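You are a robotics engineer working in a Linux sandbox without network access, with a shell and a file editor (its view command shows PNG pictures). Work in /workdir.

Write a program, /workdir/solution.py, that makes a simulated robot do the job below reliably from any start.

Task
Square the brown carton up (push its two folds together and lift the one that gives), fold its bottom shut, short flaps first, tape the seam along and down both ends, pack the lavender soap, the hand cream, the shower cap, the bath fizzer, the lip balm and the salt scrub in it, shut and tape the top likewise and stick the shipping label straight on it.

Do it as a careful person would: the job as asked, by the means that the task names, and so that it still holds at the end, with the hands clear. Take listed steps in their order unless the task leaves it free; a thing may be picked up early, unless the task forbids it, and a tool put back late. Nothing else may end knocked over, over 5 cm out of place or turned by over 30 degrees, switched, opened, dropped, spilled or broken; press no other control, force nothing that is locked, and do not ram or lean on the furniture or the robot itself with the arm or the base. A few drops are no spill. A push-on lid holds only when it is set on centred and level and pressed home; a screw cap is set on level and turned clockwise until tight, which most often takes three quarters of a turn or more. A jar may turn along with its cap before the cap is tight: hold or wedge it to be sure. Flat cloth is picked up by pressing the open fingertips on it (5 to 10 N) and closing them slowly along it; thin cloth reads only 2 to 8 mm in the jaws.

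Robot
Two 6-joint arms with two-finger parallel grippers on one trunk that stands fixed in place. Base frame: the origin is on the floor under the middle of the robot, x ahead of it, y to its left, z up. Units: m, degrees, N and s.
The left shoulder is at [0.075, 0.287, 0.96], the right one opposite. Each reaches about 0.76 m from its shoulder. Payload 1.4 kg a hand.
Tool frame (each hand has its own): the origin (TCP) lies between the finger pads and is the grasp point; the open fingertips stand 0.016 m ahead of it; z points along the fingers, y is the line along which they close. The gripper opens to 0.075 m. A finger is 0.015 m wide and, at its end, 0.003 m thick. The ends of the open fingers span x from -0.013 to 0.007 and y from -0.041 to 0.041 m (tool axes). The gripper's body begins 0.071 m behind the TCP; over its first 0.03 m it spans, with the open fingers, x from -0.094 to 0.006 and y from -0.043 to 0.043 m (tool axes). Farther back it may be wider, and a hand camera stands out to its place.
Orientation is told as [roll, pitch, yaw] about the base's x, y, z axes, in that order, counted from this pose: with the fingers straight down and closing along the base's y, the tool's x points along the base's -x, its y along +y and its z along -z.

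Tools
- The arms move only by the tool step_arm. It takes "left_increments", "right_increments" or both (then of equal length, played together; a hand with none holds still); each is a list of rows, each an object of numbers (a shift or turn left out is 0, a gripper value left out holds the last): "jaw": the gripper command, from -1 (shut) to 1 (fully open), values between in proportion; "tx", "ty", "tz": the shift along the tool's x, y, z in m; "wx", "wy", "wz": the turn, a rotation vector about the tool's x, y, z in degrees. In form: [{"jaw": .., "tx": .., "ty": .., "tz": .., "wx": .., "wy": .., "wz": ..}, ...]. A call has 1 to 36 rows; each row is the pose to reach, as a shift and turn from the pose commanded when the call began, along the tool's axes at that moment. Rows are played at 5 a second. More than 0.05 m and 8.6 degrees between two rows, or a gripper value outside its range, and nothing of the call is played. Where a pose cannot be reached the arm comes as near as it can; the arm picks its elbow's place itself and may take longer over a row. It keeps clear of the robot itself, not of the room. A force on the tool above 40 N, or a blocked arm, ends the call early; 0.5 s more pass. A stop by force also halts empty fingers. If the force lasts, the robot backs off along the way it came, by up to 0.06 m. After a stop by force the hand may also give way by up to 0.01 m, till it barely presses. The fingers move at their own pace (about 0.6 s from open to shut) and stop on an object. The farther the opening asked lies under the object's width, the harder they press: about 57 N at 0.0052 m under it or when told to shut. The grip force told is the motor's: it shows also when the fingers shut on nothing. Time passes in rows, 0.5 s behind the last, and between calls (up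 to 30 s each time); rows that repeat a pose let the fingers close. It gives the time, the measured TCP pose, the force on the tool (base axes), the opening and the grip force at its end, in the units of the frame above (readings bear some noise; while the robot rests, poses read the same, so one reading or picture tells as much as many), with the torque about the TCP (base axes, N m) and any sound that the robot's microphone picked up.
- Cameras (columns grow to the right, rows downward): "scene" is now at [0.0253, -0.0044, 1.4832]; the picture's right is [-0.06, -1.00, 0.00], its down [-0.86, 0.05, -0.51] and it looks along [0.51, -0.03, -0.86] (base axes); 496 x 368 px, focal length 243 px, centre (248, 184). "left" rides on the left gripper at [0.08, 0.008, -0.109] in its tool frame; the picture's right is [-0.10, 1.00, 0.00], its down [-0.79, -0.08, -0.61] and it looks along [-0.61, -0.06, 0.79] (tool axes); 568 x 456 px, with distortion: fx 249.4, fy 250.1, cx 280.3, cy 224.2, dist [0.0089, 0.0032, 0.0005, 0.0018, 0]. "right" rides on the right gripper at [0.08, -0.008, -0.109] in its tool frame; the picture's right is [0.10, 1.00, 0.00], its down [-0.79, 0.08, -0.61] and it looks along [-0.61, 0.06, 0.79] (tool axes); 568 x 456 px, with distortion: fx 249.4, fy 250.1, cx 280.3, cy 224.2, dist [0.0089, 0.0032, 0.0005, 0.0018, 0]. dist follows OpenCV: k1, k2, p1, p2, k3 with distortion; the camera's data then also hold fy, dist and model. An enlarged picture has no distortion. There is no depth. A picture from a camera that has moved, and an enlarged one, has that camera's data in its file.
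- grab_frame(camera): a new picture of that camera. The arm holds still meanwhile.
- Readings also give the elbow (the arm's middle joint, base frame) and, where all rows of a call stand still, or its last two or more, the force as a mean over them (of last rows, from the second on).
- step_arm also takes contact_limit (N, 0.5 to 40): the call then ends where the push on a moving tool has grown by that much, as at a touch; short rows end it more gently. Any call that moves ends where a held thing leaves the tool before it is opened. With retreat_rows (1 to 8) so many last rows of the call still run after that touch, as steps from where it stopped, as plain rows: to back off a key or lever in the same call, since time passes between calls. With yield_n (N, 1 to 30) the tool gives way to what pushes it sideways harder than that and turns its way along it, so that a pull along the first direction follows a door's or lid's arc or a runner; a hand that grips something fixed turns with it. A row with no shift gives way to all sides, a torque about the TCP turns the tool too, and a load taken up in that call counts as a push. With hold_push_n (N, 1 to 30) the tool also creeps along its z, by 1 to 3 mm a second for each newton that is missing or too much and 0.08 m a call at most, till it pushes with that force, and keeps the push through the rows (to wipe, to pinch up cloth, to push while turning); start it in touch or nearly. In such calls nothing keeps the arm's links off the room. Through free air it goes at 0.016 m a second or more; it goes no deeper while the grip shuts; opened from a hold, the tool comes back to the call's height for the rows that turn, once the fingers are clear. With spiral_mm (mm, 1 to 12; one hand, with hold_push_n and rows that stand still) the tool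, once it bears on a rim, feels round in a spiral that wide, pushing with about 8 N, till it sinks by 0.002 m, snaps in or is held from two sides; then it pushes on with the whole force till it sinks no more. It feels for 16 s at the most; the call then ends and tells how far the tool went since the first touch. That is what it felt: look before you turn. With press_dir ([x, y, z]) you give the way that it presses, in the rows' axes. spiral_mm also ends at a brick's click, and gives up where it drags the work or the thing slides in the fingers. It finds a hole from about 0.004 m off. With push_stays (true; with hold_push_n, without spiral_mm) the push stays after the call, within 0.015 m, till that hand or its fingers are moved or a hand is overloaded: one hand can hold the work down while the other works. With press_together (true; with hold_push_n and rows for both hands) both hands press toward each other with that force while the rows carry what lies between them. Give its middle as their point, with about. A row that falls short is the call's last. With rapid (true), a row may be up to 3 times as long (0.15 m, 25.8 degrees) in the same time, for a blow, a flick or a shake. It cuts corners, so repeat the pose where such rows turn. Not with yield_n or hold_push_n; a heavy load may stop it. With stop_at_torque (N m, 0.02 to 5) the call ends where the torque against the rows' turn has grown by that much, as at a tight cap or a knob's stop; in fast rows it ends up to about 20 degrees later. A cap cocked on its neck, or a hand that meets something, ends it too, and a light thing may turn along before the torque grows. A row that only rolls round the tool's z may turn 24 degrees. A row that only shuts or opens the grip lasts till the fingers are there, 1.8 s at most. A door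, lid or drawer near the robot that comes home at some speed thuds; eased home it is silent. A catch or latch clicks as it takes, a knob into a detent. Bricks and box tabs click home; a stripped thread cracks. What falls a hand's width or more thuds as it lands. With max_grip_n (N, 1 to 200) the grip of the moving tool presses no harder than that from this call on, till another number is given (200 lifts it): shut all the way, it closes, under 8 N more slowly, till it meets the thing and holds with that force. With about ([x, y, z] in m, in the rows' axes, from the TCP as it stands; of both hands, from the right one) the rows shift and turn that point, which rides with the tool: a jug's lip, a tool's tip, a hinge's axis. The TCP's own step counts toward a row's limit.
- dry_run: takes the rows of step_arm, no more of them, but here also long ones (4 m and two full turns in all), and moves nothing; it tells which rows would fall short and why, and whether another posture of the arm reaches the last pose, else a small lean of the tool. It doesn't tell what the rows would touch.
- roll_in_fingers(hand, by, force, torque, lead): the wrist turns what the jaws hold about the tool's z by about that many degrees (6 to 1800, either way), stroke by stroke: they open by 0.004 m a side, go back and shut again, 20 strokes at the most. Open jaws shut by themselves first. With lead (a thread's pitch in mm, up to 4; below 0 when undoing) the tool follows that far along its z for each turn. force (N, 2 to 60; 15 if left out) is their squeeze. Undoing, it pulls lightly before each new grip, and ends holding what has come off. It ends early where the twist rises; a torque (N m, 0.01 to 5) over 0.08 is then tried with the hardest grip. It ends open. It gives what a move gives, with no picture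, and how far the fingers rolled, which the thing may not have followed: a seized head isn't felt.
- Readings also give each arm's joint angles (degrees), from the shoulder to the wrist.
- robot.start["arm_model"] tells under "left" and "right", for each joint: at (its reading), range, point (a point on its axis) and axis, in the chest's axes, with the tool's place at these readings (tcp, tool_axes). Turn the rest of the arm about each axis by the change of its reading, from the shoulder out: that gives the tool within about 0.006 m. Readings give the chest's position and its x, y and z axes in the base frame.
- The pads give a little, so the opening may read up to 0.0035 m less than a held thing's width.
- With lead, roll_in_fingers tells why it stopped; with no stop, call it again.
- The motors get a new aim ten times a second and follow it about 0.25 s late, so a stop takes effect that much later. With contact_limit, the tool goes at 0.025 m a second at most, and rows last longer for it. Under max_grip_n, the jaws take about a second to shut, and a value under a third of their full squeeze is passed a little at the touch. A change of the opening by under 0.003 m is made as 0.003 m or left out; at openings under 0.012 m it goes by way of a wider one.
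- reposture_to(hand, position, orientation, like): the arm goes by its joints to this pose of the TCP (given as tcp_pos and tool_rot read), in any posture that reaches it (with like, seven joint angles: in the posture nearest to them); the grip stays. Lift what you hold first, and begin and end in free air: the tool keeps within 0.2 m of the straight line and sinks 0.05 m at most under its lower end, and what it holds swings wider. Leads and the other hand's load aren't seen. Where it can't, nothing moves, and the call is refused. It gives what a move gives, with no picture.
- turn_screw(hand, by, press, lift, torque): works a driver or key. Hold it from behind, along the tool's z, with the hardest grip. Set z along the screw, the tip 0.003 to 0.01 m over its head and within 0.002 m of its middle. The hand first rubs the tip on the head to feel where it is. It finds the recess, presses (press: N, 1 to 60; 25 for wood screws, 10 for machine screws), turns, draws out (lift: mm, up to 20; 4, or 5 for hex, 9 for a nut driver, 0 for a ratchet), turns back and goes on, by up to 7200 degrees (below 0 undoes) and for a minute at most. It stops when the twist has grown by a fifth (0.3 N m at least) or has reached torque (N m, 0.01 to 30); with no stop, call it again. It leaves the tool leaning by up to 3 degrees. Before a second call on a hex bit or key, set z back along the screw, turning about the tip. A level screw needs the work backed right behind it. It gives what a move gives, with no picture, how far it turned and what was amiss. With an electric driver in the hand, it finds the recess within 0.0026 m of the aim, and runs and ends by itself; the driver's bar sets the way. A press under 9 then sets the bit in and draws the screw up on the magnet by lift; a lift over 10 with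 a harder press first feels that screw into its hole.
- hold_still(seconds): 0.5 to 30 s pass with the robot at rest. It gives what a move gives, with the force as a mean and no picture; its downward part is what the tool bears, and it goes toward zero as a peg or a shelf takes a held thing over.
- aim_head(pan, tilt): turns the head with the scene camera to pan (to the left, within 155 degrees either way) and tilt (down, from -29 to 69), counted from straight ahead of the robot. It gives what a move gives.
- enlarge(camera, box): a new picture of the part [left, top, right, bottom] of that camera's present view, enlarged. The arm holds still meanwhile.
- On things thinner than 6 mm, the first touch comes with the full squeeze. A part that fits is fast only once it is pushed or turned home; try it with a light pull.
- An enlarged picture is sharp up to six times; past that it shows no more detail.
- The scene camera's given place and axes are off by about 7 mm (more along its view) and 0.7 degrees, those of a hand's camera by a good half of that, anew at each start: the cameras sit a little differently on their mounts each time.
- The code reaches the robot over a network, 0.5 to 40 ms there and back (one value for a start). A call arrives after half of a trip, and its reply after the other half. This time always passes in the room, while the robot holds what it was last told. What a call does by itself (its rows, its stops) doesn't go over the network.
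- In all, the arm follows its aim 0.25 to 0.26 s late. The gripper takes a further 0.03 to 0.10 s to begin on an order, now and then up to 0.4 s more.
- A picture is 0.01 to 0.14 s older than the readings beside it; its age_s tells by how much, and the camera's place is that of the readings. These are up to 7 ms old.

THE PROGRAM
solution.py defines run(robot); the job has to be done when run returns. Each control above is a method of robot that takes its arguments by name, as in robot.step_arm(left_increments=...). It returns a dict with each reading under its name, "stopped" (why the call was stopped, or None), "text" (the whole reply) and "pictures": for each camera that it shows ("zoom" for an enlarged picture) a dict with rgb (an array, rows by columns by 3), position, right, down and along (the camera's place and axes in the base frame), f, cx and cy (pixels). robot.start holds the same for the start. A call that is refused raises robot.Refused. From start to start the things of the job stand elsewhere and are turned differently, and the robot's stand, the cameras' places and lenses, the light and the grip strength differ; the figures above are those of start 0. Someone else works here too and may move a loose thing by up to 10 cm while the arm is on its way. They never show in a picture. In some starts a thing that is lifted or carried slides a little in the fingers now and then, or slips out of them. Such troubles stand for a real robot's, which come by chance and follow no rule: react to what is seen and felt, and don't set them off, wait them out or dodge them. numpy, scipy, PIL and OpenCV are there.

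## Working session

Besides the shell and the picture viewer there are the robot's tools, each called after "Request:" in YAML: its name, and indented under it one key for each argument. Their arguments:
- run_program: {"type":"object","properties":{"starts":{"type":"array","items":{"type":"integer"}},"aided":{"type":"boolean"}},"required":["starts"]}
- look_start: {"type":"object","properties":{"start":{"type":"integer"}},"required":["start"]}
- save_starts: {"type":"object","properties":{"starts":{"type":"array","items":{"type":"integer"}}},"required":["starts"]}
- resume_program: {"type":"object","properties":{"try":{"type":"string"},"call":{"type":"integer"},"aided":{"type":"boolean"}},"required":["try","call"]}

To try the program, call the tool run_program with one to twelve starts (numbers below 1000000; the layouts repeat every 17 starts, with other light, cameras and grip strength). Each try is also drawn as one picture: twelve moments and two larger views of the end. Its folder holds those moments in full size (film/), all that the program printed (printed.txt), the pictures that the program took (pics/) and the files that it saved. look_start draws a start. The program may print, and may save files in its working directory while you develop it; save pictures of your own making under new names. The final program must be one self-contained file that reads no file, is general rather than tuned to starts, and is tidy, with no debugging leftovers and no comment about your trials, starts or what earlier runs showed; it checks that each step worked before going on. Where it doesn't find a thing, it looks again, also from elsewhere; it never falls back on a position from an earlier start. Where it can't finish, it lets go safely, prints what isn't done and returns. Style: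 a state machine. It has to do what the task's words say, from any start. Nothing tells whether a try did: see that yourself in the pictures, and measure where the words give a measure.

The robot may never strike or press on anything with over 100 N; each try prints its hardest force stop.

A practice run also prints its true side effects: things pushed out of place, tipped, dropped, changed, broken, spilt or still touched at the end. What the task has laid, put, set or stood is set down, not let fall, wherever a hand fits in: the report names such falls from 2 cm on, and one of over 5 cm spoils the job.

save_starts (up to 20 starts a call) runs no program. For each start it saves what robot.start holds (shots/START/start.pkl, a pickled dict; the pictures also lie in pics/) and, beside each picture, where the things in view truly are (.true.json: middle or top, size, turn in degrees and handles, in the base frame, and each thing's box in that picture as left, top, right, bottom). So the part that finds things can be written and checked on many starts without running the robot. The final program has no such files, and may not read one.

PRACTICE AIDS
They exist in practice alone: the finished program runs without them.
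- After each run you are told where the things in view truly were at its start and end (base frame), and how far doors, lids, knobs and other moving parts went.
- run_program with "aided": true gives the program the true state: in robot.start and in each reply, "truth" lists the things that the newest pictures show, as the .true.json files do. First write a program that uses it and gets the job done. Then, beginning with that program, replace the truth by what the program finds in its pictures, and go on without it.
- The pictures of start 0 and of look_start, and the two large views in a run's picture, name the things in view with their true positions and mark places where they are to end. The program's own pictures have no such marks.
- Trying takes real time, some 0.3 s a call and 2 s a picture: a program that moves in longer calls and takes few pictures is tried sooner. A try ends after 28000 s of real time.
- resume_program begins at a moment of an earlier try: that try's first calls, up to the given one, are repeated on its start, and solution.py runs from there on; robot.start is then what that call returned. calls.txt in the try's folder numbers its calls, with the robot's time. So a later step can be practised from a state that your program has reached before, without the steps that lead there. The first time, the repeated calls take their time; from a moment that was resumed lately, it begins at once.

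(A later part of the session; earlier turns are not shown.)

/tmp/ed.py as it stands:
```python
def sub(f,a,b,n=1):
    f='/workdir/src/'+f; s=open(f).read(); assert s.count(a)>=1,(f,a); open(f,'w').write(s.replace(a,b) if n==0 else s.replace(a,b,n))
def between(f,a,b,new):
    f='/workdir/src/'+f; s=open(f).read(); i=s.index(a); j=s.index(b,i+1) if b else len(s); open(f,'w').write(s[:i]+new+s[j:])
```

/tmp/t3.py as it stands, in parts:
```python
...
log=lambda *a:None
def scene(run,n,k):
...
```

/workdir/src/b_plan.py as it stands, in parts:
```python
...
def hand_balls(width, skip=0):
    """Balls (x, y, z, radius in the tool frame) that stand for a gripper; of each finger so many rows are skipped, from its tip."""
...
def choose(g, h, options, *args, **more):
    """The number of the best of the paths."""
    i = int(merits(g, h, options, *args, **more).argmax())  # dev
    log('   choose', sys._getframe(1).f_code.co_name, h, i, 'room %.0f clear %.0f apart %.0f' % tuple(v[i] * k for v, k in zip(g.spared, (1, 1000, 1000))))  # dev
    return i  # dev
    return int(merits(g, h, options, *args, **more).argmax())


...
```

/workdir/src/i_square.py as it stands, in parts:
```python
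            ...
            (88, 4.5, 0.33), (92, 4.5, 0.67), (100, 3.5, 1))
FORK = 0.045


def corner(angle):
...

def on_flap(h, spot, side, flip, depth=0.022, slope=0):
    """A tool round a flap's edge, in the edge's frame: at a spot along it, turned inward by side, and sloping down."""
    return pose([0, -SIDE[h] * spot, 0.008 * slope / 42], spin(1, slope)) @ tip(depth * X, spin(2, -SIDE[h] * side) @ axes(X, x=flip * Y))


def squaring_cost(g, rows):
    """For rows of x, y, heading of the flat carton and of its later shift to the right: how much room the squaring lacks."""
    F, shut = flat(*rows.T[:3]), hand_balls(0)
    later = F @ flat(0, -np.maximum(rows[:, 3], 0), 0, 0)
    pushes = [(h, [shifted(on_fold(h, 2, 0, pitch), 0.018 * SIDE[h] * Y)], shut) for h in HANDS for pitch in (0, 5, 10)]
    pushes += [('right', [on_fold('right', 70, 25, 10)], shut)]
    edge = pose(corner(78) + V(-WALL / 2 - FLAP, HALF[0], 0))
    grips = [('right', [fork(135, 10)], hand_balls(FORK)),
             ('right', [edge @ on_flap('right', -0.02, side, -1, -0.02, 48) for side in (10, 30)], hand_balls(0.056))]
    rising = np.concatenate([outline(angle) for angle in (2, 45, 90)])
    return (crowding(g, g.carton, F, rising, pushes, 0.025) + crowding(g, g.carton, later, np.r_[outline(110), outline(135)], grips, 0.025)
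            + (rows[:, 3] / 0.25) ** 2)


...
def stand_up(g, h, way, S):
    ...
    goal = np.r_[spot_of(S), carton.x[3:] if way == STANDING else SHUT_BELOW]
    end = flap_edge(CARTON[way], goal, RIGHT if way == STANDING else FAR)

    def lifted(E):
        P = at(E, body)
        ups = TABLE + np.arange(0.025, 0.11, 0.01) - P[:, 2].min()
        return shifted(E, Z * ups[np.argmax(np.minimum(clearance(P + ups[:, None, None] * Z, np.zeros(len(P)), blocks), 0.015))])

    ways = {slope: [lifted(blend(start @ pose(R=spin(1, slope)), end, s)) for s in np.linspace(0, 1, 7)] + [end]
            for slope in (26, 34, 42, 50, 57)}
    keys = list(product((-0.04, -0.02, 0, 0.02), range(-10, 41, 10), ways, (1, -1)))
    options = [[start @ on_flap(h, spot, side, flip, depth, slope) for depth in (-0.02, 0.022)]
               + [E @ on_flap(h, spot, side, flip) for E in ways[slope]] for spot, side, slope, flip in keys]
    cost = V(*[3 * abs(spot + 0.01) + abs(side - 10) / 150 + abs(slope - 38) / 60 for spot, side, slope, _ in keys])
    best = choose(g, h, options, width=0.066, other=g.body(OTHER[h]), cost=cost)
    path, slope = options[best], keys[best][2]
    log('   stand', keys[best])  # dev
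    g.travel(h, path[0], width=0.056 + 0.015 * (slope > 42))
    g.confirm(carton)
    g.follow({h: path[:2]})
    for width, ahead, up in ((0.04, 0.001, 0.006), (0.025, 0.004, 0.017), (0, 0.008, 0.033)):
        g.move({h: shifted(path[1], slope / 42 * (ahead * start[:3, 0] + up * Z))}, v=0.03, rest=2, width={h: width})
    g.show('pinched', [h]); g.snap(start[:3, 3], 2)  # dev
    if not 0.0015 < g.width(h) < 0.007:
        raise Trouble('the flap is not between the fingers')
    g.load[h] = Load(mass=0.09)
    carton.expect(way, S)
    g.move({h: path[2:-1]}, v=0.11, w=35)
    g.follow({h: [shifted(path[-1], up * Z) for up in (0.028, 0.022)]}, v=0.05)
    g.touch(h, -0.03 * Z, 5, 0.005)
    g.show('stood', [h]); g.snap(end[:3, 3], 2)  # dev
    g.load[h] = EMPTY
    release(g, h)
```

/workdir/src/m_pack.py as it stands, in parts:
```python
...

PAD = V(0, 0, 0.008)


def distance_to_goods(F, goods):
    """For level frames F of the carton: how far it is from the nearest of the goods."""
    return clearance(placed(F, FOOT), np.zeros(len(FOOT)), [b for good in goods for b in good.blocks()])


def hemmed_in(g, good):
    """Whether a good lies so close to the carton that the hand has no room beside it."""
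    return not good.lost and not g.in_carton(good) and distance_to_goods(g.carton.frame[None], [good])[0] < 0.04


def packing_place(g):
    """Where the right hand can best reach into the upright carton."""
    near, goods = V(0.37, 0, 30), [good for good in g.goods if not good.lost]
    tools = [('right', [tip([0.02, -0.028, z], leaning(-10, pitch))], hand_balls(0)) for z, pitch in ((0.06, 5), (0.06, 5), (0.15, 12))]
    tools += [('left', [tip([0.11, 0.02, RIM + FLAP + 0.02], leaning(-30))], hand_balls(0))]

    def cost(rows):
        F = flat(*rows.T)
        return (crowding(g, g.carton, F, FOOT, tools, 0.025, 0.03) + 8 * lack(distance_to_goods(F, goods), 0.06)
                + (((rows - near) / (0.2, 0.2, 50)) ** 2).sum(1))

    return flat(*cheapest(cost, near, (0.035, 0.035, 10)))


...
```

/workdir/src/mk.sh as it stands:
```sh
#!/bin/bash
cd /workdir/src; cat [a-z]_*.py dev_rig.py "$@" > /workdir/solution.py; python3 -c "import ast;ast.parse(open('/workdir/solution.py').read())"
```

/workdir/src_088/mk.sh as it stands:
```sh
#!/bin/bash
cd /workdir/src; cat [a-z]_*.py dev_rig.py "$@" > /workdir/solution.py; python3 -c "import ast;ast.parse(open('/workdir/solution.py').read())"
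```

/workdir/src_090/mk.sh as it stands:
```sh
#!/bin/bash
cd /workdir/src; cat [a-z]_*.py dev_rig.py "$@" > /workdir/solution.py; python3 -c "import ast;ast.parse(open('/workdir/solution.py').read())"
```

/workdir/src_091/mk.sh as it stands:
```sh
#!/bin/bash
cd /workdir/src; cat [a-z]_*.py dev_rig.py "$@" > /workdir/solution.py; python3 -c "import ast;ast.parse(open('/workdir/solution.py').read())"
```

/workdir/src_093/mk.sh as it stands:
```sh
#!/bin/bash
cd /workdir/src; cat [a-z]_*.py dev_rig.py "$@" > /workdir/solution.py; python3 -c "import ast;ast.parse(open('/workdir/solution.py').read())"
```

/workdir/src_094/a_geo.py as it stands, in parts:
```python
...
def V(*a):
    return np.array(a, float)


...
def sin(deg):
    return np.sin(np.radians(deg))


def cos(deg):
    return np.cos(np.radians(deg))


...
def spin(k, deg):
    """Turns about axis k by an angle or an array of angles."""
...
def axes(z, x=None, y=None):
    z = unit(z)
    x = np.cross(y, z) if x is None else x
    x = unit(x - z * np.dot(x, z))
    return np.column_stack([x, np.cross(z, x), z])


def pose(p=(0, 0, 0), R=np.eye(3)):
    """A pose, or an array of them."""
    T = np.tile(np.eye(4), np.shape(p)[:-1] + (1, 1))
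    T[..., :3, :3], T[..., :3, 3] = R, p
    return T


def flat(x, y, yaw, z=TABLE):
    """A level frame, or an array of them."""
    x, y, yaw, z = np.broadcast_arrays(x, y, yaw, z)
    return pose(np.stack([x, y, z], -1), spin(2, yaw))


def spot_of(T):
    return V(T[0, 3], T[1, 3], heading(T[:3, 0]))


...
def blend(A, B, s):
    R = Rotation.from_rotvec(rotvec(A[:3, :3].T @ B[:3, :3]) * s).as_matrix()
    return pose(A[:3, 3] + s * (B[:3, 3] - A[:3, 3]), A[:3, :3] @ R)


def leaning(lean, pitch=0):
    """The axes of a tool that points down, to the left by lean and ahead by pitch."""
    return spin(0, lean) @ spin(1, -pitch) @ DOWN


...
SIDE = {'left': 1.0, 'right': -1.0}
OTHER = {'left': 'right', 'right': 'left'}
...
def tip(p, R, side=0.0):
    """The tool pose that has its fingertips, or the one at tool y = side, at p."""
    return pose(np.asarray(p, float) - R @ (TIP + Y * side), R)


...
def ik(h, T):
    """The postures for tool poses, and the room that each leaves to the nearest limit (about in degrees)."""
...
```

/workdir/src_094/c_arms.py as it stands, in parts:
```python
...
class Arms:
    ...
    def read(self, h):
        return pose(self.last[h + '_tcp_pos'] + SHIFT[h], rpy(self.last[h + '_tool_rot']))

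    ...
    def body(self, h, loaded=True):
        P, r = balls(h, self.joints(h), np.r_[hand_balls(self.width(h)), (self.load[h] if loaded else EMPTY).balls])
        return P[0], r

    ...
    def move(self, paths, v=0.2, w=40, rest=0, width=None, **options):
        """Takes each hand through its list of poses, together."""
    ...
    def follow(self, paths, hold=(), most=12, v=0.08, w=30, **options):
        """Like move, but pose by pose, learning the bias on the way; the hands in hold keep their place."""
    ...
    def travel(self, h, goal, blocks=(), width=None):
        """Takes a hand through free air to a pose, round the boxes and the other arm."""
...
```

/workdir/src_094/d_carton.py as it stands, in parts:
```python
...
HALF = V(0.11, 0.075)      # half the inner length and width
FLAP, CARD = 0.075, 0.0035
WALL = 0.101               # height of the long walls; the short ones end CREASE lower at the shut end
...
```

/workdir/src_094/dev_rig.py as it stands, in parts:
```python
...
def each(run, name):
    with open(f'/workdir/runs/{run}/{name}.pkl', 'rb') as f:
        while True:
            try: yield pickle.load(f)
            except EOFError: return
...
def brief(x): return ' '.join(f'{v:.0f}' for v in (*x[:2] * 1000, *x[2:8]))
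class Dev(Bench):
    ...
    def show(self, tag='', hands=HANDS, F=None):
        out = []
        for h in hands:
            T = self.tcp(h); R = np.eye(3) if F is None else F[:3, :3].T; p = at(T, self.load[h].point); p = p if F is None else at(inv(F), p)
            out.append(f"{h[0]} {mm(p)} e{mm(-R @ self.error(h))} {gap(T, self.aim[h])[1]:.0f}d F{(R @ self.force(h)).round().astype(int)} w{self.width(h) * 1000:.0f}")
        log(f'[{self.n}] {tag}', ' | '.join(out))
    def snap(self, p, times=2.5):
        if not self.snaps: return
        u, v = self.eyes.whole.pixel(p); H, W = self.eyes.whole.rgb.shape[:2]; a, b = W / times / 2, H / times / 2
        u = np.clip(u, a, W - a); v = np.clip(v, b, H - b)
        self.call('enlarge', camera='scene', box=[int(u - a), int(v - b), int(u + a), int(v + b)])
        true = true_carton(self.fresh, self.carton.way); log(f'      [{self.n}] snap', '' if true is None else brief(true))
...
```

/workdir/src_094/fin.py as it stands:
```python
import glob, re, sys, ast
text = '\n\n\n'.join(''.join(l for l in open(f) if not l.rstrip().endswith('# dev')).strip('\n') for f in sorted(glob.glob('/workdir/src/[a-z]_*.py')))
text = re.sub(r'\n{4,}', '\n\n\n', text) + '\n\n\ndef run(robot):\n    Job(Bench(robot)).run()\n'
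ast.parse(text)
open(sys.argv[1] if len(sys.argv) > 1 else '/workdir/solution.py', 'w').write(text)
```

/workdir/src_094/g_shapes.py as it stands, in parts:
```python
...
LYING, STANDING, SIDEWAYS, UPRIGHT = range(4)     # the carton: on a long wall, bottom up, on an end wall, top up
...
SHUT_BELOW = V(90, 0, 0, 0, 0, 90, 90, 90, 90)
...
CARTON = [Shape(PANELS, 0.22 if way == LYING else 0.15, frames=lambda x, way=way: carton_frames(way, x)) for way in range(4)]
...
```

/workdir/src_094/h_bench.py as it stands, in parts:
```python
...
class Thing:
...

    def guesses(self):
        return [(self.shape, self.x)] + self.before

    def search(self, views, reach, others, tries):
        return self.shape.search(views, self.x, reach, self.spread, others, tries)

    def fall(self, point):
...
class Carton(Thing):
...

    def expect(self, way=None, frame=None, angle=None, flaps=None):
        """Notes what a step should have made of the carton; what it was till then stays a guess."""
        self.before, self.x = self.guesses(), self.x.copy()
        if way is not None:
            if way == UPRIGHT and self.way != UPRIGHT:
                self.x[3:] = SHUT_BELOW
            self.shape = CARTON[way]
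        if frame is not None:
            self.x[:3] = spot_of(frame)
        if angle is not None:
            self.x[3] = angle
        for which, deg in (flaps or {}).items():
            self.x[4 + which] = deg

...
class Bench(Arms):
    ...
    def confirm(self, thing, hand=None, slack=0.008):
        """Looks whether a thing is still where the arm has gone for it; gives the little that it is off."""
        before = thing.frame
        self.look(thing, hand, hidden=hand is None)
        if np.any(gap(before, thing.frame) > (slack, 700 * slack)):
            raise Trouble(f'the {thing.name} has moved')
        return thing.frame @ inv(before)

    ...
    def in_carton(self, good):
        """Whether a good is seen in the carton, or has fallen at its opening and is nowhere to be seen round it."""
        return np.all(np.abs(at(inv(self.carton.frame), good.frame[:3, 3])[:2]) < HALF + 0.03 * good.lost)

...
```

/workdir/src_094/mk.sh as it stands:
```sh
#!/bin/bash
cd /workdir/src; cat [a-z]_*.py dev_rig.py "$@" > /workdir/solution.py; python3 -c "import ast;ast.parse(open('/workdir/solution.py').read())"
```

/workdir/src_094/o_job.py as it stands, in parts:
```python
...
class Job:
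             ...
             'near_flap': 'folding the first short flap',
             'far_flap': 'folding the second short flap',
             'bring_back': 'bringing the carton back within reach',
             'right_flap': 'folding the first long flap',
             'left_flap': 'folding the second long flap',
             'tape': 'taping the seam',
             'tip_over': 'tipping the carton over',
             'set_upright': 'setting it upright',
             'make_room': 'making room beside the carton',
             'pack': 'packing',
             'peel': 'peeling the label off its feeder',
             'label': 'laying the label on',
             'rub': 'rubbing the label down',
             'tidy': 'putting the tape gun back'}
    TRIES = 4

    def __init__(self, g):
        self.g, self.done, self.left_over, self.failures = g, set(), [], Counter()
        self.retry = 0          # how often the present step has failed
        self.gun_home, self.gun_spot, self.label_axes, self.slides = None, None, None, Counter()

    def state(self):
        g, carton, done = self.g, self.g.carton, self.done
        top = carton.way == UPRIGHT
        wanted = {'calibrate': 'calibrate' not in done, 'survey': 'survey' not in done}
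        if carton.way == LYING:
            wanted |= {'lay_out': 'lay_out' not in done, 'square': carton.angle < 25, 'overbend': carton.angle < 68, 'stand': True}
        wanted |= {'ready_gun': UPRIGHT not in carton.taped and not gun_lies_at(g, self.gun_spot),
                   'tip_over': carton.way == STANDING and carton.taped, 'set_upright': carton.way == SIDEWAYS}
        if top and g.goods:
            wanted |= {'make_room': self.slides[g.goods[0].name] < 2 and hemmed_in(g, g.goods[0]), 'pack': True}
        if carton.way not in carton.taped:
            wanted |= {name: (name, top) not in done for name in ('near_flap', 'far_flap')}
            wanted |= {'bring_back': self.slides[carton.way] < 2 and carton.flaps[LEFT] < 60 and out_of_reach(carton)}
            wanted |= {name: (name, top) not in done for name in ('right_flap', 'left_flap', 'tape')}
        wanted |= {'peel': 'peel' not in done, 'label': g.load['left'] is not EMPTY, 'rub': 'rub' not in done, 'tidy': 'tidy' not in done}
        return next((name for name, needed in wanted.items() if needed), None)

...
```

```bash
cd /workdir
cat > /tmp/t2.py <<'EOF'
exec(open('/tmp/ed.py').read())
between('i_square.py', "def on_flap(", "def squaring_cost", '''def on_flap(h, spot, side, flip, slope=0, bent=0, off=0.0, bite=0.022):
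    """A tool round a flap's edge, in the edge's frame: at a spot along it, turned inward by side, and sloping down.

    The flap is bent outward by an angle, and the middle between the fingers lies a distance off its edge."""
    edge = V(FLAP * (1 - cos(bent)), -SIDE[h] * spot, FLAP * sin(bent))
    return pose(edge, spin(1, slope)) @ tip([bite, 0, off], spin(2, -SIDE[h] * side) @ axes(X, x=flip * Y))


''')
sub('i_square.py', "on_flap('right', -0.02, side, -1, -0.02, 48) for side in (10, 30)], hand_balls(0.056))]", "on_flap('right', -0.02, side, -1, 44, 0, 0.017, -0.02) for side in (10, 30)], hand_balls(0.068))]")
between('i_square.py', "    ways = {slope:", "    g.show('pinched'", '''    ways = {slope: [lifted(blend(start @ pose(R=spin(1, slope)), end, s)) for s in np.linspace(0, 1, 7)] + [end]
            for slope in (26, 34, 40, 46, 52)}
    keys = list(product((-0.04, -0.02, 0, 0.02), range(-10, 41, 10), (1, -1), ways))
    options = [[start @ on_flap(h, *key, 0, 0.017, bite) for bite in (-0.02, 0.025)]
               + [E @ on_flap(h, *key[:3]) for E in ways[key[3]]] for key in keys]
    cost = V(*[3 * abs(spot + 0.01) + abs(side - 10) / 150 + ((slope - 32) / 28) ** 2 for spot, side, _, slope in keys])
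    best = choose(g, h, options, width=0.068, other=g.body(OTHER[h]), cost=cost)
    path, slope = options[best], keys[best][3]
    log('   stand', keys[best])  # dev
    g.travel(h, path[0], width=0.068)
    g.confirm(carton)
    g.follow({h: path[:2]})
    carton.before = [(CARTON[way], np.r_[spot_of(carton.frame @ pose(TOPPLED * X)), goal[3:]])]
    for bent in (0, slope / 4, slope / 2, slope):     # the lower finger stays on the edge, and the upper one just on the flap
        width = 0.025 * sin(slope - bent) / cos(slope - bent) + 0.008 * (bent == 0)
        T = start @ on_flap(h, *keys[best], 0.85 * bent, width / 2, 0.025)
        g.move({h: T}, v=0.04, rest=2, width={h: width})
        g.show(bent, [h]); g.snap(start[:3, 3], 3)  # dev
''')
sub('i_square.py', "FORK = 0.045\n", "FORK = 0.045\nTOPPLED = 0.17     # how far the middle of the carton goes if it is pushed over onto its far end\n")
sub('i_square.py', "    g.show('pinched', [h]); g.snap(start[:3, 3], 2)  # dev\n", "    g.show('pinched', [h])  # dev\n")
sub('o_job.py', "TRIES = 4", "TRIES = 6")
EOF
python3 /tmp/t2.py; sed -n '/^def stand_up/,$p' src/i_square.py; cat dev/t3.py
```

```text
def stand_up(g, h, way, S):
    """A hand pinches the near flap of the lying carton's top wall, and stands the carton on its far end, at S."""
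    carton, blocks = g.carton, g.boxes(g.carton)
    start = flap_edge(carton.shape, carton.x, RIGHT if way == STANDING else 4 + NEAR)
    body = at(inv(start), carton.shape.points(carton.x[None])[0][0, ::9])
    goal = np.r_[spot_of(S), carton.x[3:] if way == STANDING else SHUT_BELOW]
    end = flap_edge(CARTON[way], goal, RIGHT if way == STANDING else FAR)

    def lifted(E):
        P = at(E, body)
        ups = TABLE + np.arange(0.025, 0.11, 0.01) - P[:, 2].min()
        return shifted(E, Z * ups[np.argmax(np.minimum(clearance(P + ups[:, None, None] * Z, np.zeros(len(P)), blocks), 0.015))])

    ways = {slope: [lifted(blend(start @ pose(R=spin(1, slope)), end, s)) for s in np.linspace(0, 1, 7)] + [end]
            for slope in (26, 34, 40, 46, 52)}
    keys = list(product((-0.04, -0.02, 0, 0.02), range(-10, 41, 10), (1, -1), ways))
    options = [[start @ on_flap(h, *key, 0, 0.017, bite) for bite in (-0.02, 0.025)]
               + [E @ on_flap(h, *key[:3]) for E in ways[key[3]]] for key in keys]
    cost = V(*[3 * abs(spot + 0.01) + abs(side - 10) / 150 + ((slope - 32) / 28) ** 2 for spot, side, _, slope in keys])
    best = choose(g, h, options, width=0.068, other=g.body(OTHER[h]), cost=cost)
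    path, slope = options[best], keys[best][3]
    log('   stand', keys[best])  # dev
    g.travel(h, path[0], width=0.068)
    g.confirm(carton)
    g.follow({h: path[:2]})
    carton.before = [(CARTON[way], np.r_[spot_of(carton.frame @ pose(TOPPLED * X)), goal[3:]])]
    for bent in (0, slope / 4, slope / 2, slope):     # the lower finger stays on the edge, and the upper one just on the flap
        width = 0.025 * sin(slope - bent) / cos(slope - bent) + 0.008 * (bent == 0)
        T = start @ on_flap(h, *keys[best], 0.85 * bent, width / 2, 0.025)
        g.move({h: T}, v=0.04, rest=2, width={h: width})
        g.show(bent, [h]); g.snap(start[:3, 3], 3)  # dev
    g.show('pinched', [h])  # dev
    if not 0.0015 < g.width(h) < 0.007:
        raise Trouble('the flap is not between the fingers')
    g.load[h] = Load(mass=0.09)
    carton.expect(way, S)
    g.move({h: path[2:-1]}, v=0.11, w=35)
    g.follow({h: [shifted(path[-1], up * Z) for up in (0.028, 0.022)]}, v=0.05)
    g.touch(h, -0.03 * Z, 5, 0.005)
    g.show('stood', [h]); g.snap(end[:3, 3], 2)  # dev
    g.load[h] = EMPTY
    release(g, h)


import sys; sys.argv=['x']
src=open('/workdir/src/fake.py').read().replace("if __name__ == '__main__':","if 0:"); exec(src)
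log=lambda *a:None
def scene(run,n,k):
    d=next(d for d in each(run,'states') if d['n']==n)
    g=Fake(k); job=Job(g); g.carton.shape=CARTON[d['way']]; g.carton.taped=d['taped']; g.goods=[t for t in g.goods if t.name in d['x']]
    for t in g.everything()+g.goods: t.x=d['x'][t.name].copy()
    g.things=g.everything()+g.goods; g.edge=d["edge"]; job.__dict__.update(d['job']); job.slides=Counter(); job.failures=Counter(); SHIFT.update(d['SHIFT']); ZERO.update(d['ZERO'])
    for h in HANDS: g.P[h]=g.aim[h]=g.sent[h]=ASIDE[h]
    g.worst={}
    return g,job
```

```bash
cd /workdir; cat > /tmp/t2.py <<'EOF'
exec(open('/tmp/ed.py').read())
sub('i_square.py', "TOPPLED = 0.17     # how far the middle of the carton goes if it is pushed over onto its far end\n", "")
sub('i_square.py', "    carton.before = [(CARTON[way], np.r_[spot_of(carton.frame @ pose(TOPPLED * X)), goal[3:]])]\n", "")
sub('h_bench.py', "    def expect(self, way=None", '''    def guesses(self):
        """Where it lies on its end wall, it may also have been pushed over onto its bottom."""
        toppled = CARTON[UPRIGHT], np.r_[spot_of(self.frame @ pose((WALL / 2 + HALF[0]) * X)), SHUT_BELOW]
        return super().guesses() + [toppled] * (self.way == SIDEWAYS)

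    def expect(self, way=None''')
EOF
python3 /tmp/t2.py; cat > /tmp/q.py <<'EOF'
exec(open('/workdir/dev/t3.py').read())
P = np.array([tip([0.02, -0.028, z], leaning(-10, pitch)) for z, pitch in ((0.06, 5), (0.15, 12))])
for run in sorted(glob.glob('/workdir/runs/09[01]*')):
    run = run.split('/')[-1]
    ds = [d for d in each(run, 'states') if d['state'] == 'pack']
    if ds:
        ways = [l for l in open(f'/workdir/runs/{run}/log.txt') if l.startswith('   way')]
        print(run, brief(ds[-1]['x']['carton'][:3]), ik('right', flat(*ds[-1]['x']['carton'][:3]) @ P)[1].round(), [min(map(float, l.split('[')[1].strip(']\n').split())) for l in ways])
for x in [(.525,.232,-1),(.45,.1,30),(.45,0,30),(.37,.18,30),(.3,0,30),(.37,.05,0),(.37,-.08,30), (.42,.15,30)]:
    print(x, ik('right', flat(*x) @ P)[1].round())
EOF
python3 /tmp/q.py
```

```text
090_start26 342 25 23 [17. 17.] [22.0, 30.0, 31.0, 19.0, 18.0, 28.0]
090_start27 360 4 29 [18. 18.] [24.0, 30.0, 34.0, 22.0, 17.0, 25.0]
090_start28 340 34 35 [15. 16.] [24.0, 30.0, 34.0, 22.0, 20.0, 26.0, 25.0]
091_start24 389 -22 27 [17. 17.] [23.0, 30.0, 34.0, 22.0, 16.0, 23.0]
091_start29 374 24 10 [11. 10.] [11.0, 28.0, 20.0, 12.0, 8.0, 27.0]
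091_start35 392 -28 27 [18. 18.] [24.0, 30.0, 35.0, 23.0, 17.0, 23.0]
091_start37 323 47 13 [16. 15.] [19.0, 29.0, 26.0, 17.0, 16.0, 28.0]
091_start38 374 1 30 [16. 16.] [25.0, 30.0, 35.0, 27.0, 22.0, 30.0]
091_start39 386 -19 17 [17. 17.] [20.0, 29.0, 29.0, 17.0, 16.0, 24.0]
091_start42 370 2 28 [16. 17.] [25.0, 30.0, 34.0, 24.0, 20.0, 28.0]
091_start47 331 28 17 [19. 18.] [20.0, 29.0, 28.0, 17.0, 16.0, 30.0]
091_start48 384 24 32 [8. 9.] [14.0, 25.0, 25.0, 19.0, 10.0, 21.0]
091_start49 304 52 24 [18. 17.] [19.0, 29.0, 30.0, 19.0, 17.0, 30.0]
091_start50 400 -32 28 [17. 17.] [24.0, 30.0, 34.0, 24.0, 17.0, 24.0]
(0.525, 0.232, -1) [-72. -71.]
(0.45, 0.1, 30) [-25. -22.]
(0.45, 0, 30) [-3. -1.]
(0.37, 0.18, 30) [-29. -27.]
(0.3, 0, 30) [32. 29.]
(0.37, 0.05, 0) [6. 4.]
(0.37, -0.08, 30) [34. 33.]
(0.42, 0.15, 30) [-31. -28.]
```

```bash
cd /workdir; cat > /tmp/t2.py <<'EOF'
exec(open('/tmp/ed.py').read())
between('m_pack.py', "def hemmed_in(", "def packing_place", '''def badly_placed(g, good):
    """Whether the right hand cannot reach into the carton, or has no room between it and a good."""
    S = g.carton.frame
    hemmed_in = not good.lost and not g.in_carton(good) and distance_to_goods(S[None], [good])[0] < 0.04
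    return hemmed_in or ik('right', S @ INSIDE)[1].min() < 3


''')
sub('m_pack.py', "PAD = V(0, 0, 0.008)\n", "PAD = V(0, 0, 0.008)\nINSIDE = np.array([tip([0.02, -0.028, z], leaning(-10, pitch)) for z, pitch in ((0.06, 5), (0.06, 5), (0.15, 12))])\n")
sub('m_pack.py', "[('right', [tip([0.02, -0.028, z], leaning(-10, pitch))], hand_balls(0)) for z, pitch in ((0.06, 5), (0.06, 5), (0.15, 12))]", "[('right', [T], hand_balls(0)) for T in INSIDE]")
sub('o_job.py', "hemmed_in(g, g.goods[0])", "badly_placed(g, g.goods[0])")
sub('o_job.py', "'making room beside the carton'", "'moving the carton to where it can be packed'")
EOF
python3 /tmp/t2.py; cat > /tmp/q.py <<'EOF'
exec(open('/workdir/dev/t3.py').read())
log = lambda *a: print('  ', *a, end='') if 'stand' in a[0] or 'stand_up' in a else None
for run in sorted(glob.glob('/workdir/runs/09[013]*')):
    run = run.split('/')[-1]; k = int(run.split('start')[1]) % 17
    for d in each(run, 'states'):
        if d['state'] in ('stand', 'set_upright'):
            g, job = scene(run, d['n'], k); print(run, brief(g.carton.x[:3]), end='')
            getattr(job, d['state'])(); print('  |', *[f'{k} {v[0]:.0f}' for k, v in g.worst.items() if v[0] < 12])
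EOF
python3 /tmp/q.py | cut -c1-190
```

```text
090_start26 388 106 19      choose stand_up right 37 room 17 clear 41 apart 60      stand (-0.04, 20, -1, 40)  | r room 11 l room 8
090_start26 424 15 9      choose stand_up left 91 room 27 clear 60 apart 60      stand (-0.02, 20, 1, 34)  | l room 8 r room 11
090_start27 397 10 9      choose stand_up right 97 room 18 clear 43 apart 60      stand (-0.02, 20, -1, 40)  | r room 9 l room 11
090_start27 428 11 6      choose stand_up right 96 room 20 clear 58 apart 60      stand (-0.02, 20, -1, 34)  | r room 9 l room 11
090_start27 426 -21 10      choose stand_up left 91 room 24 clear 60 apart 60      stand (-0.02, 20, 1, 34)  | l room 11 r room 9
090_start28 407 95 6      choose stand_up right 118 room 15 clear 43 apart 60      stand (-0.02, 40, -1, 46)  | r room 10 l room 11
090_start28 424 -21 10      choose stand_up left 91 room 24 clear 60 apart 60      stand (-0.02, 20, 1, 34)  | l room 11 r room 10
091_start24 422 107 -5      choose stand_up right 107 room 23 clear 49 apart 60      stand (-0.02, 30, -1, 40)  | r room 9 l room 7
091_start24 454 16 9      choose stand_up left 101 room 21 clear 60 apart 60      stand (-0.02, 30, 1, 34)  | l room 7 r room 9
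091_start29 417 106 -3      choose stand_up right 108 room 15 clear 41 apart 60      stand (-0.02, 30, -1, 46)  | r room 8 l room 8
091_start29 450 83 10      choose stand_up left 101 room 18 clear 60 apart 60      stand (-0.02, 30, 1, 34)  | l room 8 r room 8
091_start35 425 67 -5      choose stand_up right 107 room 26 clear 51 apart 60      stand (-0.02, 30, -1, 40)  | r room 8 l room 10
091_start35 424 -20 11      choose stand_up left 101 room 24 clear 60 apart 60      stand (-0.02, 30, 1, 34)  | l room 10 r room 8
091_start37 406 104 16      choose stand_up right 36 room 16 clear 44 apart 60      stand (-0.04, 20, -1, 34)  | r room 11 l room 9
091_start37 423 48 1      choose stand_up left 91 room 28 clear 60 apart 60      stand (-0.02, 20, 1, 34)  | l room 9 r room 11
091_start38 402 -45 18      choose stand_up right 158 room 17 clear 45 apart 60      stand (0, 20, -1, 46)  | l room 6
091_start38 391 -19 10      choose stand_up left 101 room 29 clear 57 apart 60      stand (-0.02, 30, 1, 34)  | l room 6
091_start39 408 114 -0      choose stand_up right 107 room 21 clear 45 apart 60      stand (-0.02, 30, -1, 40)  | r room 8 l room 8
091_start39 456 13 10      choose stand_up left 111 room 28 clear 60 apart 60      stand (-0.02, 40, 1, 34)  | l room 8 r room 8
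091_start40 415 99 -4      choose stand_up right 98 room 16 clear 48 apart 60      stand (-0.02, 20, -1, 46)  | r room 10
091_start42 411 95 8      choose stand_up right 98 room 20 clear 50 apart 60      stand (-0.02, 20, -1, 46)  | r room 11 l room 7
091_start42 394 -21 10      choose stand_up left 101 room 32 clear 56 apart 60      stand (-0.02, 30, 1, 34)  | l room 7 r room 11
091_start47 396 110 1      choose stand_up right 37 room 16 clear 38 apart 60      stand (-0.04, 20, -1, 40)  | r room 7 l room 10
091_start47 421 85 10      choose stand_up left 91 room 27 clear 60 apart 60      stand (-0.02, 20, 1, 34)  | l room 10 r room 7
091_start48 420 115 -7      choose stand_up right 166 room 15 clear 44 apart 60      stand (0, 30, -1, 34)  | r room 9 l room 11
091_start48 453 85 10      choose stand_up left 91 room 25 clear 60 apart 60      stand (-0.02, 20, 1, 34)  | l room 11 r room 9
091_start49 378 116 28      choose stand_up right 106 room 18 clear 34 apart 60      stand (-0.02, 30, -1, 34)  | r room 9 l room 11
091_start49 424 50 2      choose stand_up left 81 room 24 clear 60 apart 60      stand (-0.02, 10, 1, 34)  | l room 11 r room 9
091_start50 422 38 -5      choose stand_up right 168 room 22 clear 51 apart 60      stand (0, 30, -1, 46)  | r room 9
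091_start50 453 -18 9      choose stand_up left 101 room 29 clear 60 apart 60      stand (-0.02, 30, 1, 34)  | r room 9
093_start49 374 76 13      choose stand_up right 48 room 17 clear 37 apart 60      stand (-0.04, 30, -1, 46)  | r room 9 l room 11
093_start49 437 96 19      choose stand_up right 106 room 19 clear 60 apart 60      stand (-0.02, 30, -1, 34)  | r room 9 l room 11
```

```bash
cd /workdir/src; cat > x8.py <<'EOF'
def trial(g, job):
    g.strict = False; job.TRIES = 4; g.stop_at = ('pack',)
    job.run()
EOF
bash mk.sh x8.py
```

```text
(no output)
```

Request:
run_program:
  starts: [66,36,27,22]
  aided: true

```text
start 66: the program ran to its end; ended at 763 s after 573 calls; force stops 0; side effects: none; picture: runs/095_start66/film.png
truly, at the start (base frame, m): lavender soap middle [0.244, -0.321, 0.758], turned 18.0 degrees; brown carton inside top [0.245, 0.23, 0.818], turned -90.0 degrees; hand cream middle [0.236, -0.235, 0.759], turned 12.0 degrees; shower cap middle [0.195, -0.158, 0.757], turned 18.0 degrees; bath fizzer middle [0.306, -0.128, 0.762], turned 12.0 degrees; lip balm middle [0.336, -0.208, 0.754], turned 15.0 degrees; salt scrub middle [0.344, -0.291, 0.762], turned 15.0 degrees; shipping label middle [0.489, 0.355, 0.815], turned -90.0 degrees; brown carton front top flap middle [0.379, 0.23, 0.742], turned to 0.0 degrees (shut 90.0, open 0.0); brown carton left top flap middle [0.375, 0.265, 0.748], turned to 0.0 degrees (shut 90.0, open 0.0); brown carton left wall middle [0.29, 0.265, 0.748], turned to 2.0 degrees (shut 90.0, open 0.0); brown carton back top flap middle [0.379, 0.08, 0.751], turned to 0.0 degrees (shut 90.0, open 0.0); brown carton back wall middle [0.29, 0.08, 0.751], turned to 178.0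 degrees (shut 90.0, open 0.0); brown carton right wall middle [0.29, 0.045, 0.744], turned to 2.0 degrees (shut 90.0, open 0.0); brown carton right top flap middle [0.375, 0.045, 0.744], turned to -0.0 degrees (shut 90.0, open 0.0); gift tray middle [0.27, -0.226, 0.745], turned 15.0 degrees
truly, at the end (base frame, m): brown carton middle [0.281, 0.115, 0.792], turned 23.0 degrees; lavender soap middle [0.244, -0.321, 0.758], turned 18.0 degrees; brown carton inside top [0.311, 0.045, 0.748], turned 23.0 degrees; hand cream middle [0.236, -0.235, 0.759], turned 12.0 degrees; shower cap middle [0.195, -0.158, 0.757], turned 18.0 degrees; bath fizzer middle [0.306, -0.128, 0.762], turned 12.0 degrees; lip balm middle [0.336, -0.208, 0.754], turned 15.0 degrees; salt scrub middle [0.344, -0.291, 0.762], turned 15.0 degrees; shipping label middle [0.489, 0.355, 0.815], turned -90.0 degrees; brown carton front top flap middle [0.281, 0.116, 0.881], turned to -1.4 degrees (shut 90.0, open 0.0); gift tray middle [0.27, -0.226, 0.745], turned 15.0 degrees; brown carton right top flap middle [0.416, 0.09, 0.877], turned to -1.7 degrees (shut 90.0, open 0.0); red tape gun middle [0.316, 0.541, 0.769], turned -48.0 degrees; label feeder middle [0.515, 0.355, 0.777], turned -90.0 degrees; brown carton back top flap middle [0.344, -0.024, 0.881], turned to 1.0 degrees (shut 90.0, open 0.0); brown carton right wall middle [0.415, 0.089, 0.792], turned to 88.9 degrees (shut 90.0, open 0.0)
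truly, parts that move: brown carton front top flap turns from 90 (shut) to 0 (open) degrees: 0 at the start, -1.8 to 5.1 on the way, -1.4 at the end; brown carton left top flap turns from 90 (shut) to 0 (open) degrees: 0 at the start, 0 to 1.4 on the way, 1.4 at the end; brown carton left wall turns from 90 (shut) to 0 (open) degrees: 2 at the start, 2 to 135 on the way, 88.9 at the end; brown carton back top flap turns from 90 (shut) to 0 (open) degrees: 0 at the start, 0 to 2.1 on the way, 1 at the end; brown carton back wall turns from 90 (shut) to 0 (open) degrees: 178 at the start, 45 to 178 on the way, 91.1 at the end; brown carton right wall turns from 90 (shut) to 0 (open) degrees: 2 at the start, 2 to 135 on the way, 88.9 at the end; brown carton right top flap turns from 90 (shut) to 0 (open) degrees: -0 at the start, -10.5 to 0.9 on the way, -1.7 at the end; brown carton right bottom flap turns from 90 (shut) to 0 (open) degrees: -0 at the start, -0 to 127.9 on the way, 89.9 at the end
1 s: measuring the cameras and arms
62 s: finding the things
84 s: making room round the carton
Trouble: the carton has moved
115 s: making room round the carton
143 s: making room round the carton
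161 s: making room round the carton
161 s: squaring the carton up
197 s: bending its walls square
224 s: standing it on end
253 s: laying the tape gun ready
272 s: folding the first short flap
322 s: folding the second short flap
370 s: folding the first long flap
416 s: folding the second long flap
446 s: taping the seam
574 s: tipping the carton over
675 s: setting it upright
Trouble: stopped in row 3 (left hand): the held thing left the tool; the commanded pose is now the measured one
699 s: setting it upright
Trouble: stopped in row 3 (left hand): the held thing left the tool; the commanded pose is now the measured one
727 s: moving the carton to where it can be packed

start 36: the program ran to its end; ended at 302 s after 269 calls; force stops 0; side effects: none; picture: runs/095_start36/film.png
truly, at the start (base frame, m): lavender soap middle [0.496, -0.318, 0.758], turned 63.0 degrees; brown carton inside top [0.405, 0.276, 0.818], turned -112.0 degrees; hand cream middle [0.43, -0.262, 0.759], turned 57.0 degrees; shower cap middle [0.347, -0.237, 0.757], turned 63.0 degrees; bath fizzer middle [0.405, -0.138, 0.762], turned 57.0 degrees; lip balm middle [0.482, -0.173, 0.754], turned 60.0 degrees; salt scrub middle [0.546, -0.226, 0.762], turned 60.0 degrees; shipping label middle [0.593, 0.422, 0.815], turned -98.0 degrees; brown carton back bottom flap middle [0.308, 0.154, 0.751], turned to 0.0 degrees (shut 90.0, open 0.0); brown carton front bottom flap middle [0.364, 0.293, 0.742], turned to 0.0 degrees (shut 90.0, open 0.0); brown carton left bottom flap middle [0.381, 0.324, 0.748], turned to 0.0 degrees (shut 90.0, open 0.0); brown carton right bottom flap middle [0.299, 0.12, 0.744], turned to -0.0 degrees (shut 90.0, open 0.0); brown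 carton back wall middle [0.391, 0.121, 0.751], turned to 178.0 degrees (shut 90.0, open 0.0); brown carton right wall middle [0.377, 0.088, 0.744], turned to 2.0 degrees (shut 90.0, open 0.0); gift tray middle [0.448, -0.232, 0.745], turned 60.0 degrees; brown carton left wall middle [0.46, 0.292, 0.748], turned to 2.0 degrees (shut 90.0, open 0.0)
truly, at the end (base frame, m): brown carton middle [0.453, 0.118, 0.742], turned -50.0 degrees; lavender soap middle [0.496, -0.318, 0.758], turned 63.0 degrees; brown carton inside top [0.419, 0.089, 0.818], turned -50.0 degrees; hand cream middle [0.43, -0.262, 0.759], turned 57.0 degrees; shower cap middle [0.347, -0.237, 0.757], turned 63.0 degrees; bath fizzer middle [0.405, -0.138, 0.762], turned 57.0 degrees; lip balm middle [0.482, -0.173, 0.754], turned 60.0 degrees; salt scrub middle [0.546, -0.226, 0.762], turned 60.0 degrees; shipping label middle [0.593, 0.422, 0.815], turned -98.0 degrees; red tape gun middle [0.387, 0.587, 0.769], turned 5.0 degrees
truly, parts that move: brown carton back bottom flap turns from 90 (shut) to 0 (open) degrees: 0 at the start, -21.2 to 1.5 on the way, -12 at the end; brown carton front bottom flap turns from 90 (shut) to 0 (open) degrees: 0 at the start, 0 to 1 on the way, 1 at the end; brown carton left bottom flap turns from 90 (shut) to 0 (open) degrees: 0 at the start, 0 to 0 on the way, 0 at the end; brown carton right bottom flap turns from 90 (shut) to 0 (open) degrees: -0 at the start, -0 to -0 on the way, -0 at the end; brown carton back wall turns from 90 (shut) to 0 (open) degrees: 178 at the start, 45 to 178 on the way, 113 at the end; brown carton right wall turns from 90 (shut) to 0 (open) degrees: 2 at the start, 2 to 135 on the way, 67 at the end; brown carton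 left wall turns from 90 (shut) to 0 (open) degrees: 2 at the start, 2 to 135 on the way, 69.5 at the end; brown carton right top flap turns from 90 (shut) to 0 (open) degrees: -0 at the start, -0 to 1.3 on the way, 1.3 at the end
1 s: measuring the cameras and arms
61 s: finding the things
61 s: making room round the carton
109 s: making room round the carton
127 s: making room round the carton
127 s: squaring the carton up
163 s: bending its walls square
190 s: standing it on end
Trouble: stopped in row 4 (right hand): the held thing left the tool; the commanded pose is now the measured one
213 s: standing it on end
Trouble: stopped in row 2 (right hand): the held thing left the tool; the commanded pose is now the measured one
242 s: standing it on end
Trouble: the carton has moved
268 s: standing it on end
Trouble: stopped in row 3 (right hand): the held thing left the tool; the commanded pose is now the measured one
Not done: standing it on end, and all that comes after it.

start 27: the program ran to its end; ended at 345 s after 298 calls; force stops 0; side effects: none; picture: runs/095_start27/film.png
truly, at the start (base frame, m): lavender soap middle [0.496, -0.384, 0.758], turned 74.0 degrees; brown carton inside top [0.373, 0.109, 0.818], turned -103.0 degrees; hand cream middle [0.42, -0.342, 0.759], turned 68.0 degrees; shower cap middle [0.334, -0.333, 0.757], turned 74.0 degrees; bath fizzer middle [0.371, -0.224, 0.762], turned 68.0 degrees; lip balm middle [0.454, -0.245, 0.754], turned 71.0 degrees; salt scrub middle [0.527, -0.284, 0.762], turned 71.0 degrees; shipping label middle [0.603, 0.25, 0.815], turned -94.0 degrees; brown carton front bottom flap middle [0.33, 0.119, 0.742], turned to 0.0 degrees (shut 90.0, open 0.0); brown carton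 left bottom flap middle [0.342, 0.152, 0.748], turned to 0.0 degrees (shut 90.0, open 0.0); brown carton back bottom flap middle [0.297, -0.027, 0.751], turned to 0.0 degrees (shut 90.0, open 0.0); brown carton right bottom flap middle [0.293, -0.062, 0.744], turned to -0.0 degrees (shut 90.0, open 0.0); brown carton left wall middle [0.425, 0.133, 0.748], turned to 2.0 degrees (shut 90.0, open 0.0); brown carton back wall middle [0.383, -0.047, 0.751], turned to 178.0 degrees (shut 90.0, open 0.0); gift tray middle [0.432, -0.309, 0.745], turned 71.0 degrees; brown carton right wall middle [0.376, -0.081, 0.744], turned to 2.0 degrees (shut 90.0, open 0.0)
truly, at the end (base frame, m): brown carton middle [0.426, 0.009, 0.742], turned -67.0 degrees; lavender soap middle [0.496, -0.384, 0.758], turned 74.0 degrees; brown carton inside top [0.385, -0.008, 0.818], turned -67.0 degrees; hand cream middle [0.42, -0.342, 0.759], turned 68.0 degrees; shower cap middle [0.334, -0.333, 0.757], turned 74.0 degrees; bath fizzer middle [0.371, -0.224, 0.762], turned 68.0 degrees; lip balm middle [0.454, -0.245, 0.754], turned 71.0 degrees; salt scrub middle [0.527, -0.284, 0.762], turned 71.0 degrees; shipping label middle [0.603, 0.25, 0.815], turned -94.0 degrees
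truly, parts that move: brown carton front bottom flap turns from 90 (shut) to 0 (open) degrees: 0 at the start, 0 to 1.2 on the way, 1 at the end; brown carton left bottom flap turns from 90 (shut) to 0 (open) degrees: 0 at the start, 0 to 0.1 on the way, 0.1 at the end; brown carton back bottom flap turns from 90 (shut) to 0 (open) degrees: 0 at the start, -26.4 to 0 on the way, -10.3 at the end; brown carton right bottom flap turns from 90 (shut) to 0 (open) degrees: -0 at the start, -0 to 0.4 on the way, 0.4 at the end; brown carton left wall turns from 90 (shut) to 0 (open) degrees: 2 at the start, 2 to 135 on the way, 68.1 at the end; brown carton back wall turns from 90 (shut) to 0 (open) degrees: 178 at the start, 45 to 178 on the way, 111.9 at the end; brown carton right wall turns from 90 (shut) to 0 (open) degrees: 2 at the start, 2 to 135 on the way, 71.5 at the end; brown carton right top flap turns from 90 (shut) to 0 (open) degrees: -0 at the start, -0 to 0.3 on the way, 0.3 at the end
1 s: measuring the cameras and arms
62 s: finding the things
62 s: making room round the carton
109 s: making room round the carton
128 s: making room round the carton
128 s: squaring the carton up
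165 s: bending its walls square
191 s: standing it on end
Trouble: stopped in row 3 (right hand): the held thing left the tool; the commanded pose is now the measured one
216 s: standing it on end
Trouble: stopped in row 3 (right hand): the held thing left the tool; the commanded pose is now the measured one
245 s: bending its walls square
285 s: standing it on end
Trouble: stopped in row 3 (right hand): the held thing left the tool; the commanded pose is now the measured one
311 s: standing it on end
Trouble: stopped in row 3 (right hand): the held thing left the tool; the commanded pose is now the measured one
Not done: standing it on end, and all that comes after it.

start 22: the program ran to its end; ended at 277 s after 247 calls; force stops 0; side effects: none; picture: runs/095_start22/film.png
truly, at the start (base frame, m): lavender soap middle [0.514, -0.363, 0.758], turned 75.0 degrees; brown carton inside top [0.406, 0.161, 0.818], turned -98.0 degrees; hand cream middle [0.438, -0.322, 0.759], turned 69.0 degrees; shower cap middle [0.351, -0.314, 0.757], turned 75.0 degrees; bath fizzer middle [0.387, -0.205, 0.762], turned 69.0 degrees; lip balm middle [0.47, -0.224, 0.754], turned 72.0 degrees; salt scrub middle [0.544, -0.262, 0.762], turned 72.0 degrees; shipping label middle [0.637, 0.308, 0.815], turned -78.0 degrees; brown carton left bottom flap middle [0.371, 0.202, 0.748], turned to 0.0 degrees (shut 90.0, open 0.0); brown carton front bottom flap middle [0.362, 0.167, 0.742], turned to 0.0 degrees (shut 90.0, open 0.0); brown carton left wall middle [0.455, 0.189, 0.748], turned to 2.0 degrees (shut 90.0, open 0.0); brown carton back bottom flap middle [0.34, 0.019, 0.751], turned to 0.0 degrees (shut 90.0, open 0.0); brown carton back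 wall middle [0.428, 0.006, 0.751], turned to 178.0 degrees (shut 90.0, open 0.0); brown carton left top flap middle [0.539, 0.177, 0.748], turned to 0.0 degrees (shut 90.0, open 0.0); brown carton front top flap middle [0.538, 0.142, 0.742], turned to 0.0 degrees (shut 90.0, open 0.0); brown carton right bottom flap middle [0.339, -0.016, 0.744], turned to -0.0 degrees (shut 90.0, open 0.0)
truly, at the end (base frame, m): brown carton middle [0.474, 0.068, 0.742], turned -60.0 degrees; lavender soap middle [0.514, -0.363, 0.758], turned 75.0 degrees; brown carton inside top [0.435, 0.045, 0.818], turned -60.0 degrees; hand cream middle [0.438, -0.322, 0.759], turned 69.0 degrees; shower cap middle [0.351, -0.314, 0.757], turned 75.0 degrees; bath fizzer middle [0.387, -0.205, 0.762], turned 69.0 degrees; lip balm middle [0.47, -0.224, 0.754], turned 72.0 degrees; salt scrub middle [0.544, -0.262, 0.762], turned 72.0 degrees; shipping label middle [0.637, 0.308, 0.815], turned -78.0 degrees
truly, parts that move: brown carton left bottom flap turns from 90 (shut) to 0 (open) degrees: 0 at the start, 0 to 0.1 on the way, 0.1 at the end; brown carton front bottom flap turns from 90 (shut) to 0 (open) degrees: 0 at the start, 0 to 1.2 on the way, 1.2 at the end; brown carton left wall turns from 90 (shut) to 0 (open) degrees: 2 at the start, 2 to 135 on the way, 65.2 at the end; brown carton back bottom flap turns from 90 (shut) to 0 (open) degrees: 0 at the start, -15.1 to 0 on the way, -2.3 at the end; brown carton back wall turns from 90 (shut) to 0 (open) degrees: 178 at the start, 45 to 178 on the way, 114.8 at the end; brown carton left top flap turns from 90 (shut) to 0 (open) degrees: 0 at the start, 0 to 0 on the way, 0 at the end; brown carton front top flap turns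 from 90 (shut) to 0 (open) degrees: 0 at the start, 0 to 1.2 on the way, 1.2 at the end; brown carton right bottom flap turns from 90 (shut) to 0 (open) degrees: -0 at the start, -0.1 to -0 on the way, -0.1 at the end
1 s: measuring the cameras and arms
60 s: finding the things
60 s: making room round the carton
107 s: making room round the carton
107 s: squaring the carton up
143 s: bending its walls square
173 s: standing it on end
Trouble: stopped in row 3 (right hand): the held thing left the tool; the commanded pose is now the measured one
197 s: standing it on end
Trouble: the carton has moved
219 s: bending its walls square
Trouble: a pose is out of reach of the right arm
233 s: bending its walls square
Trouble: a pose is out of reach of the right arm
246 s: bending its walls square
Trouble: a pose is out of reach of the right arm
260 s: bending its walls square
Trouble: a pose is out of reach of the right arm
Not done: bending its walls square, and all that comes after it.
```

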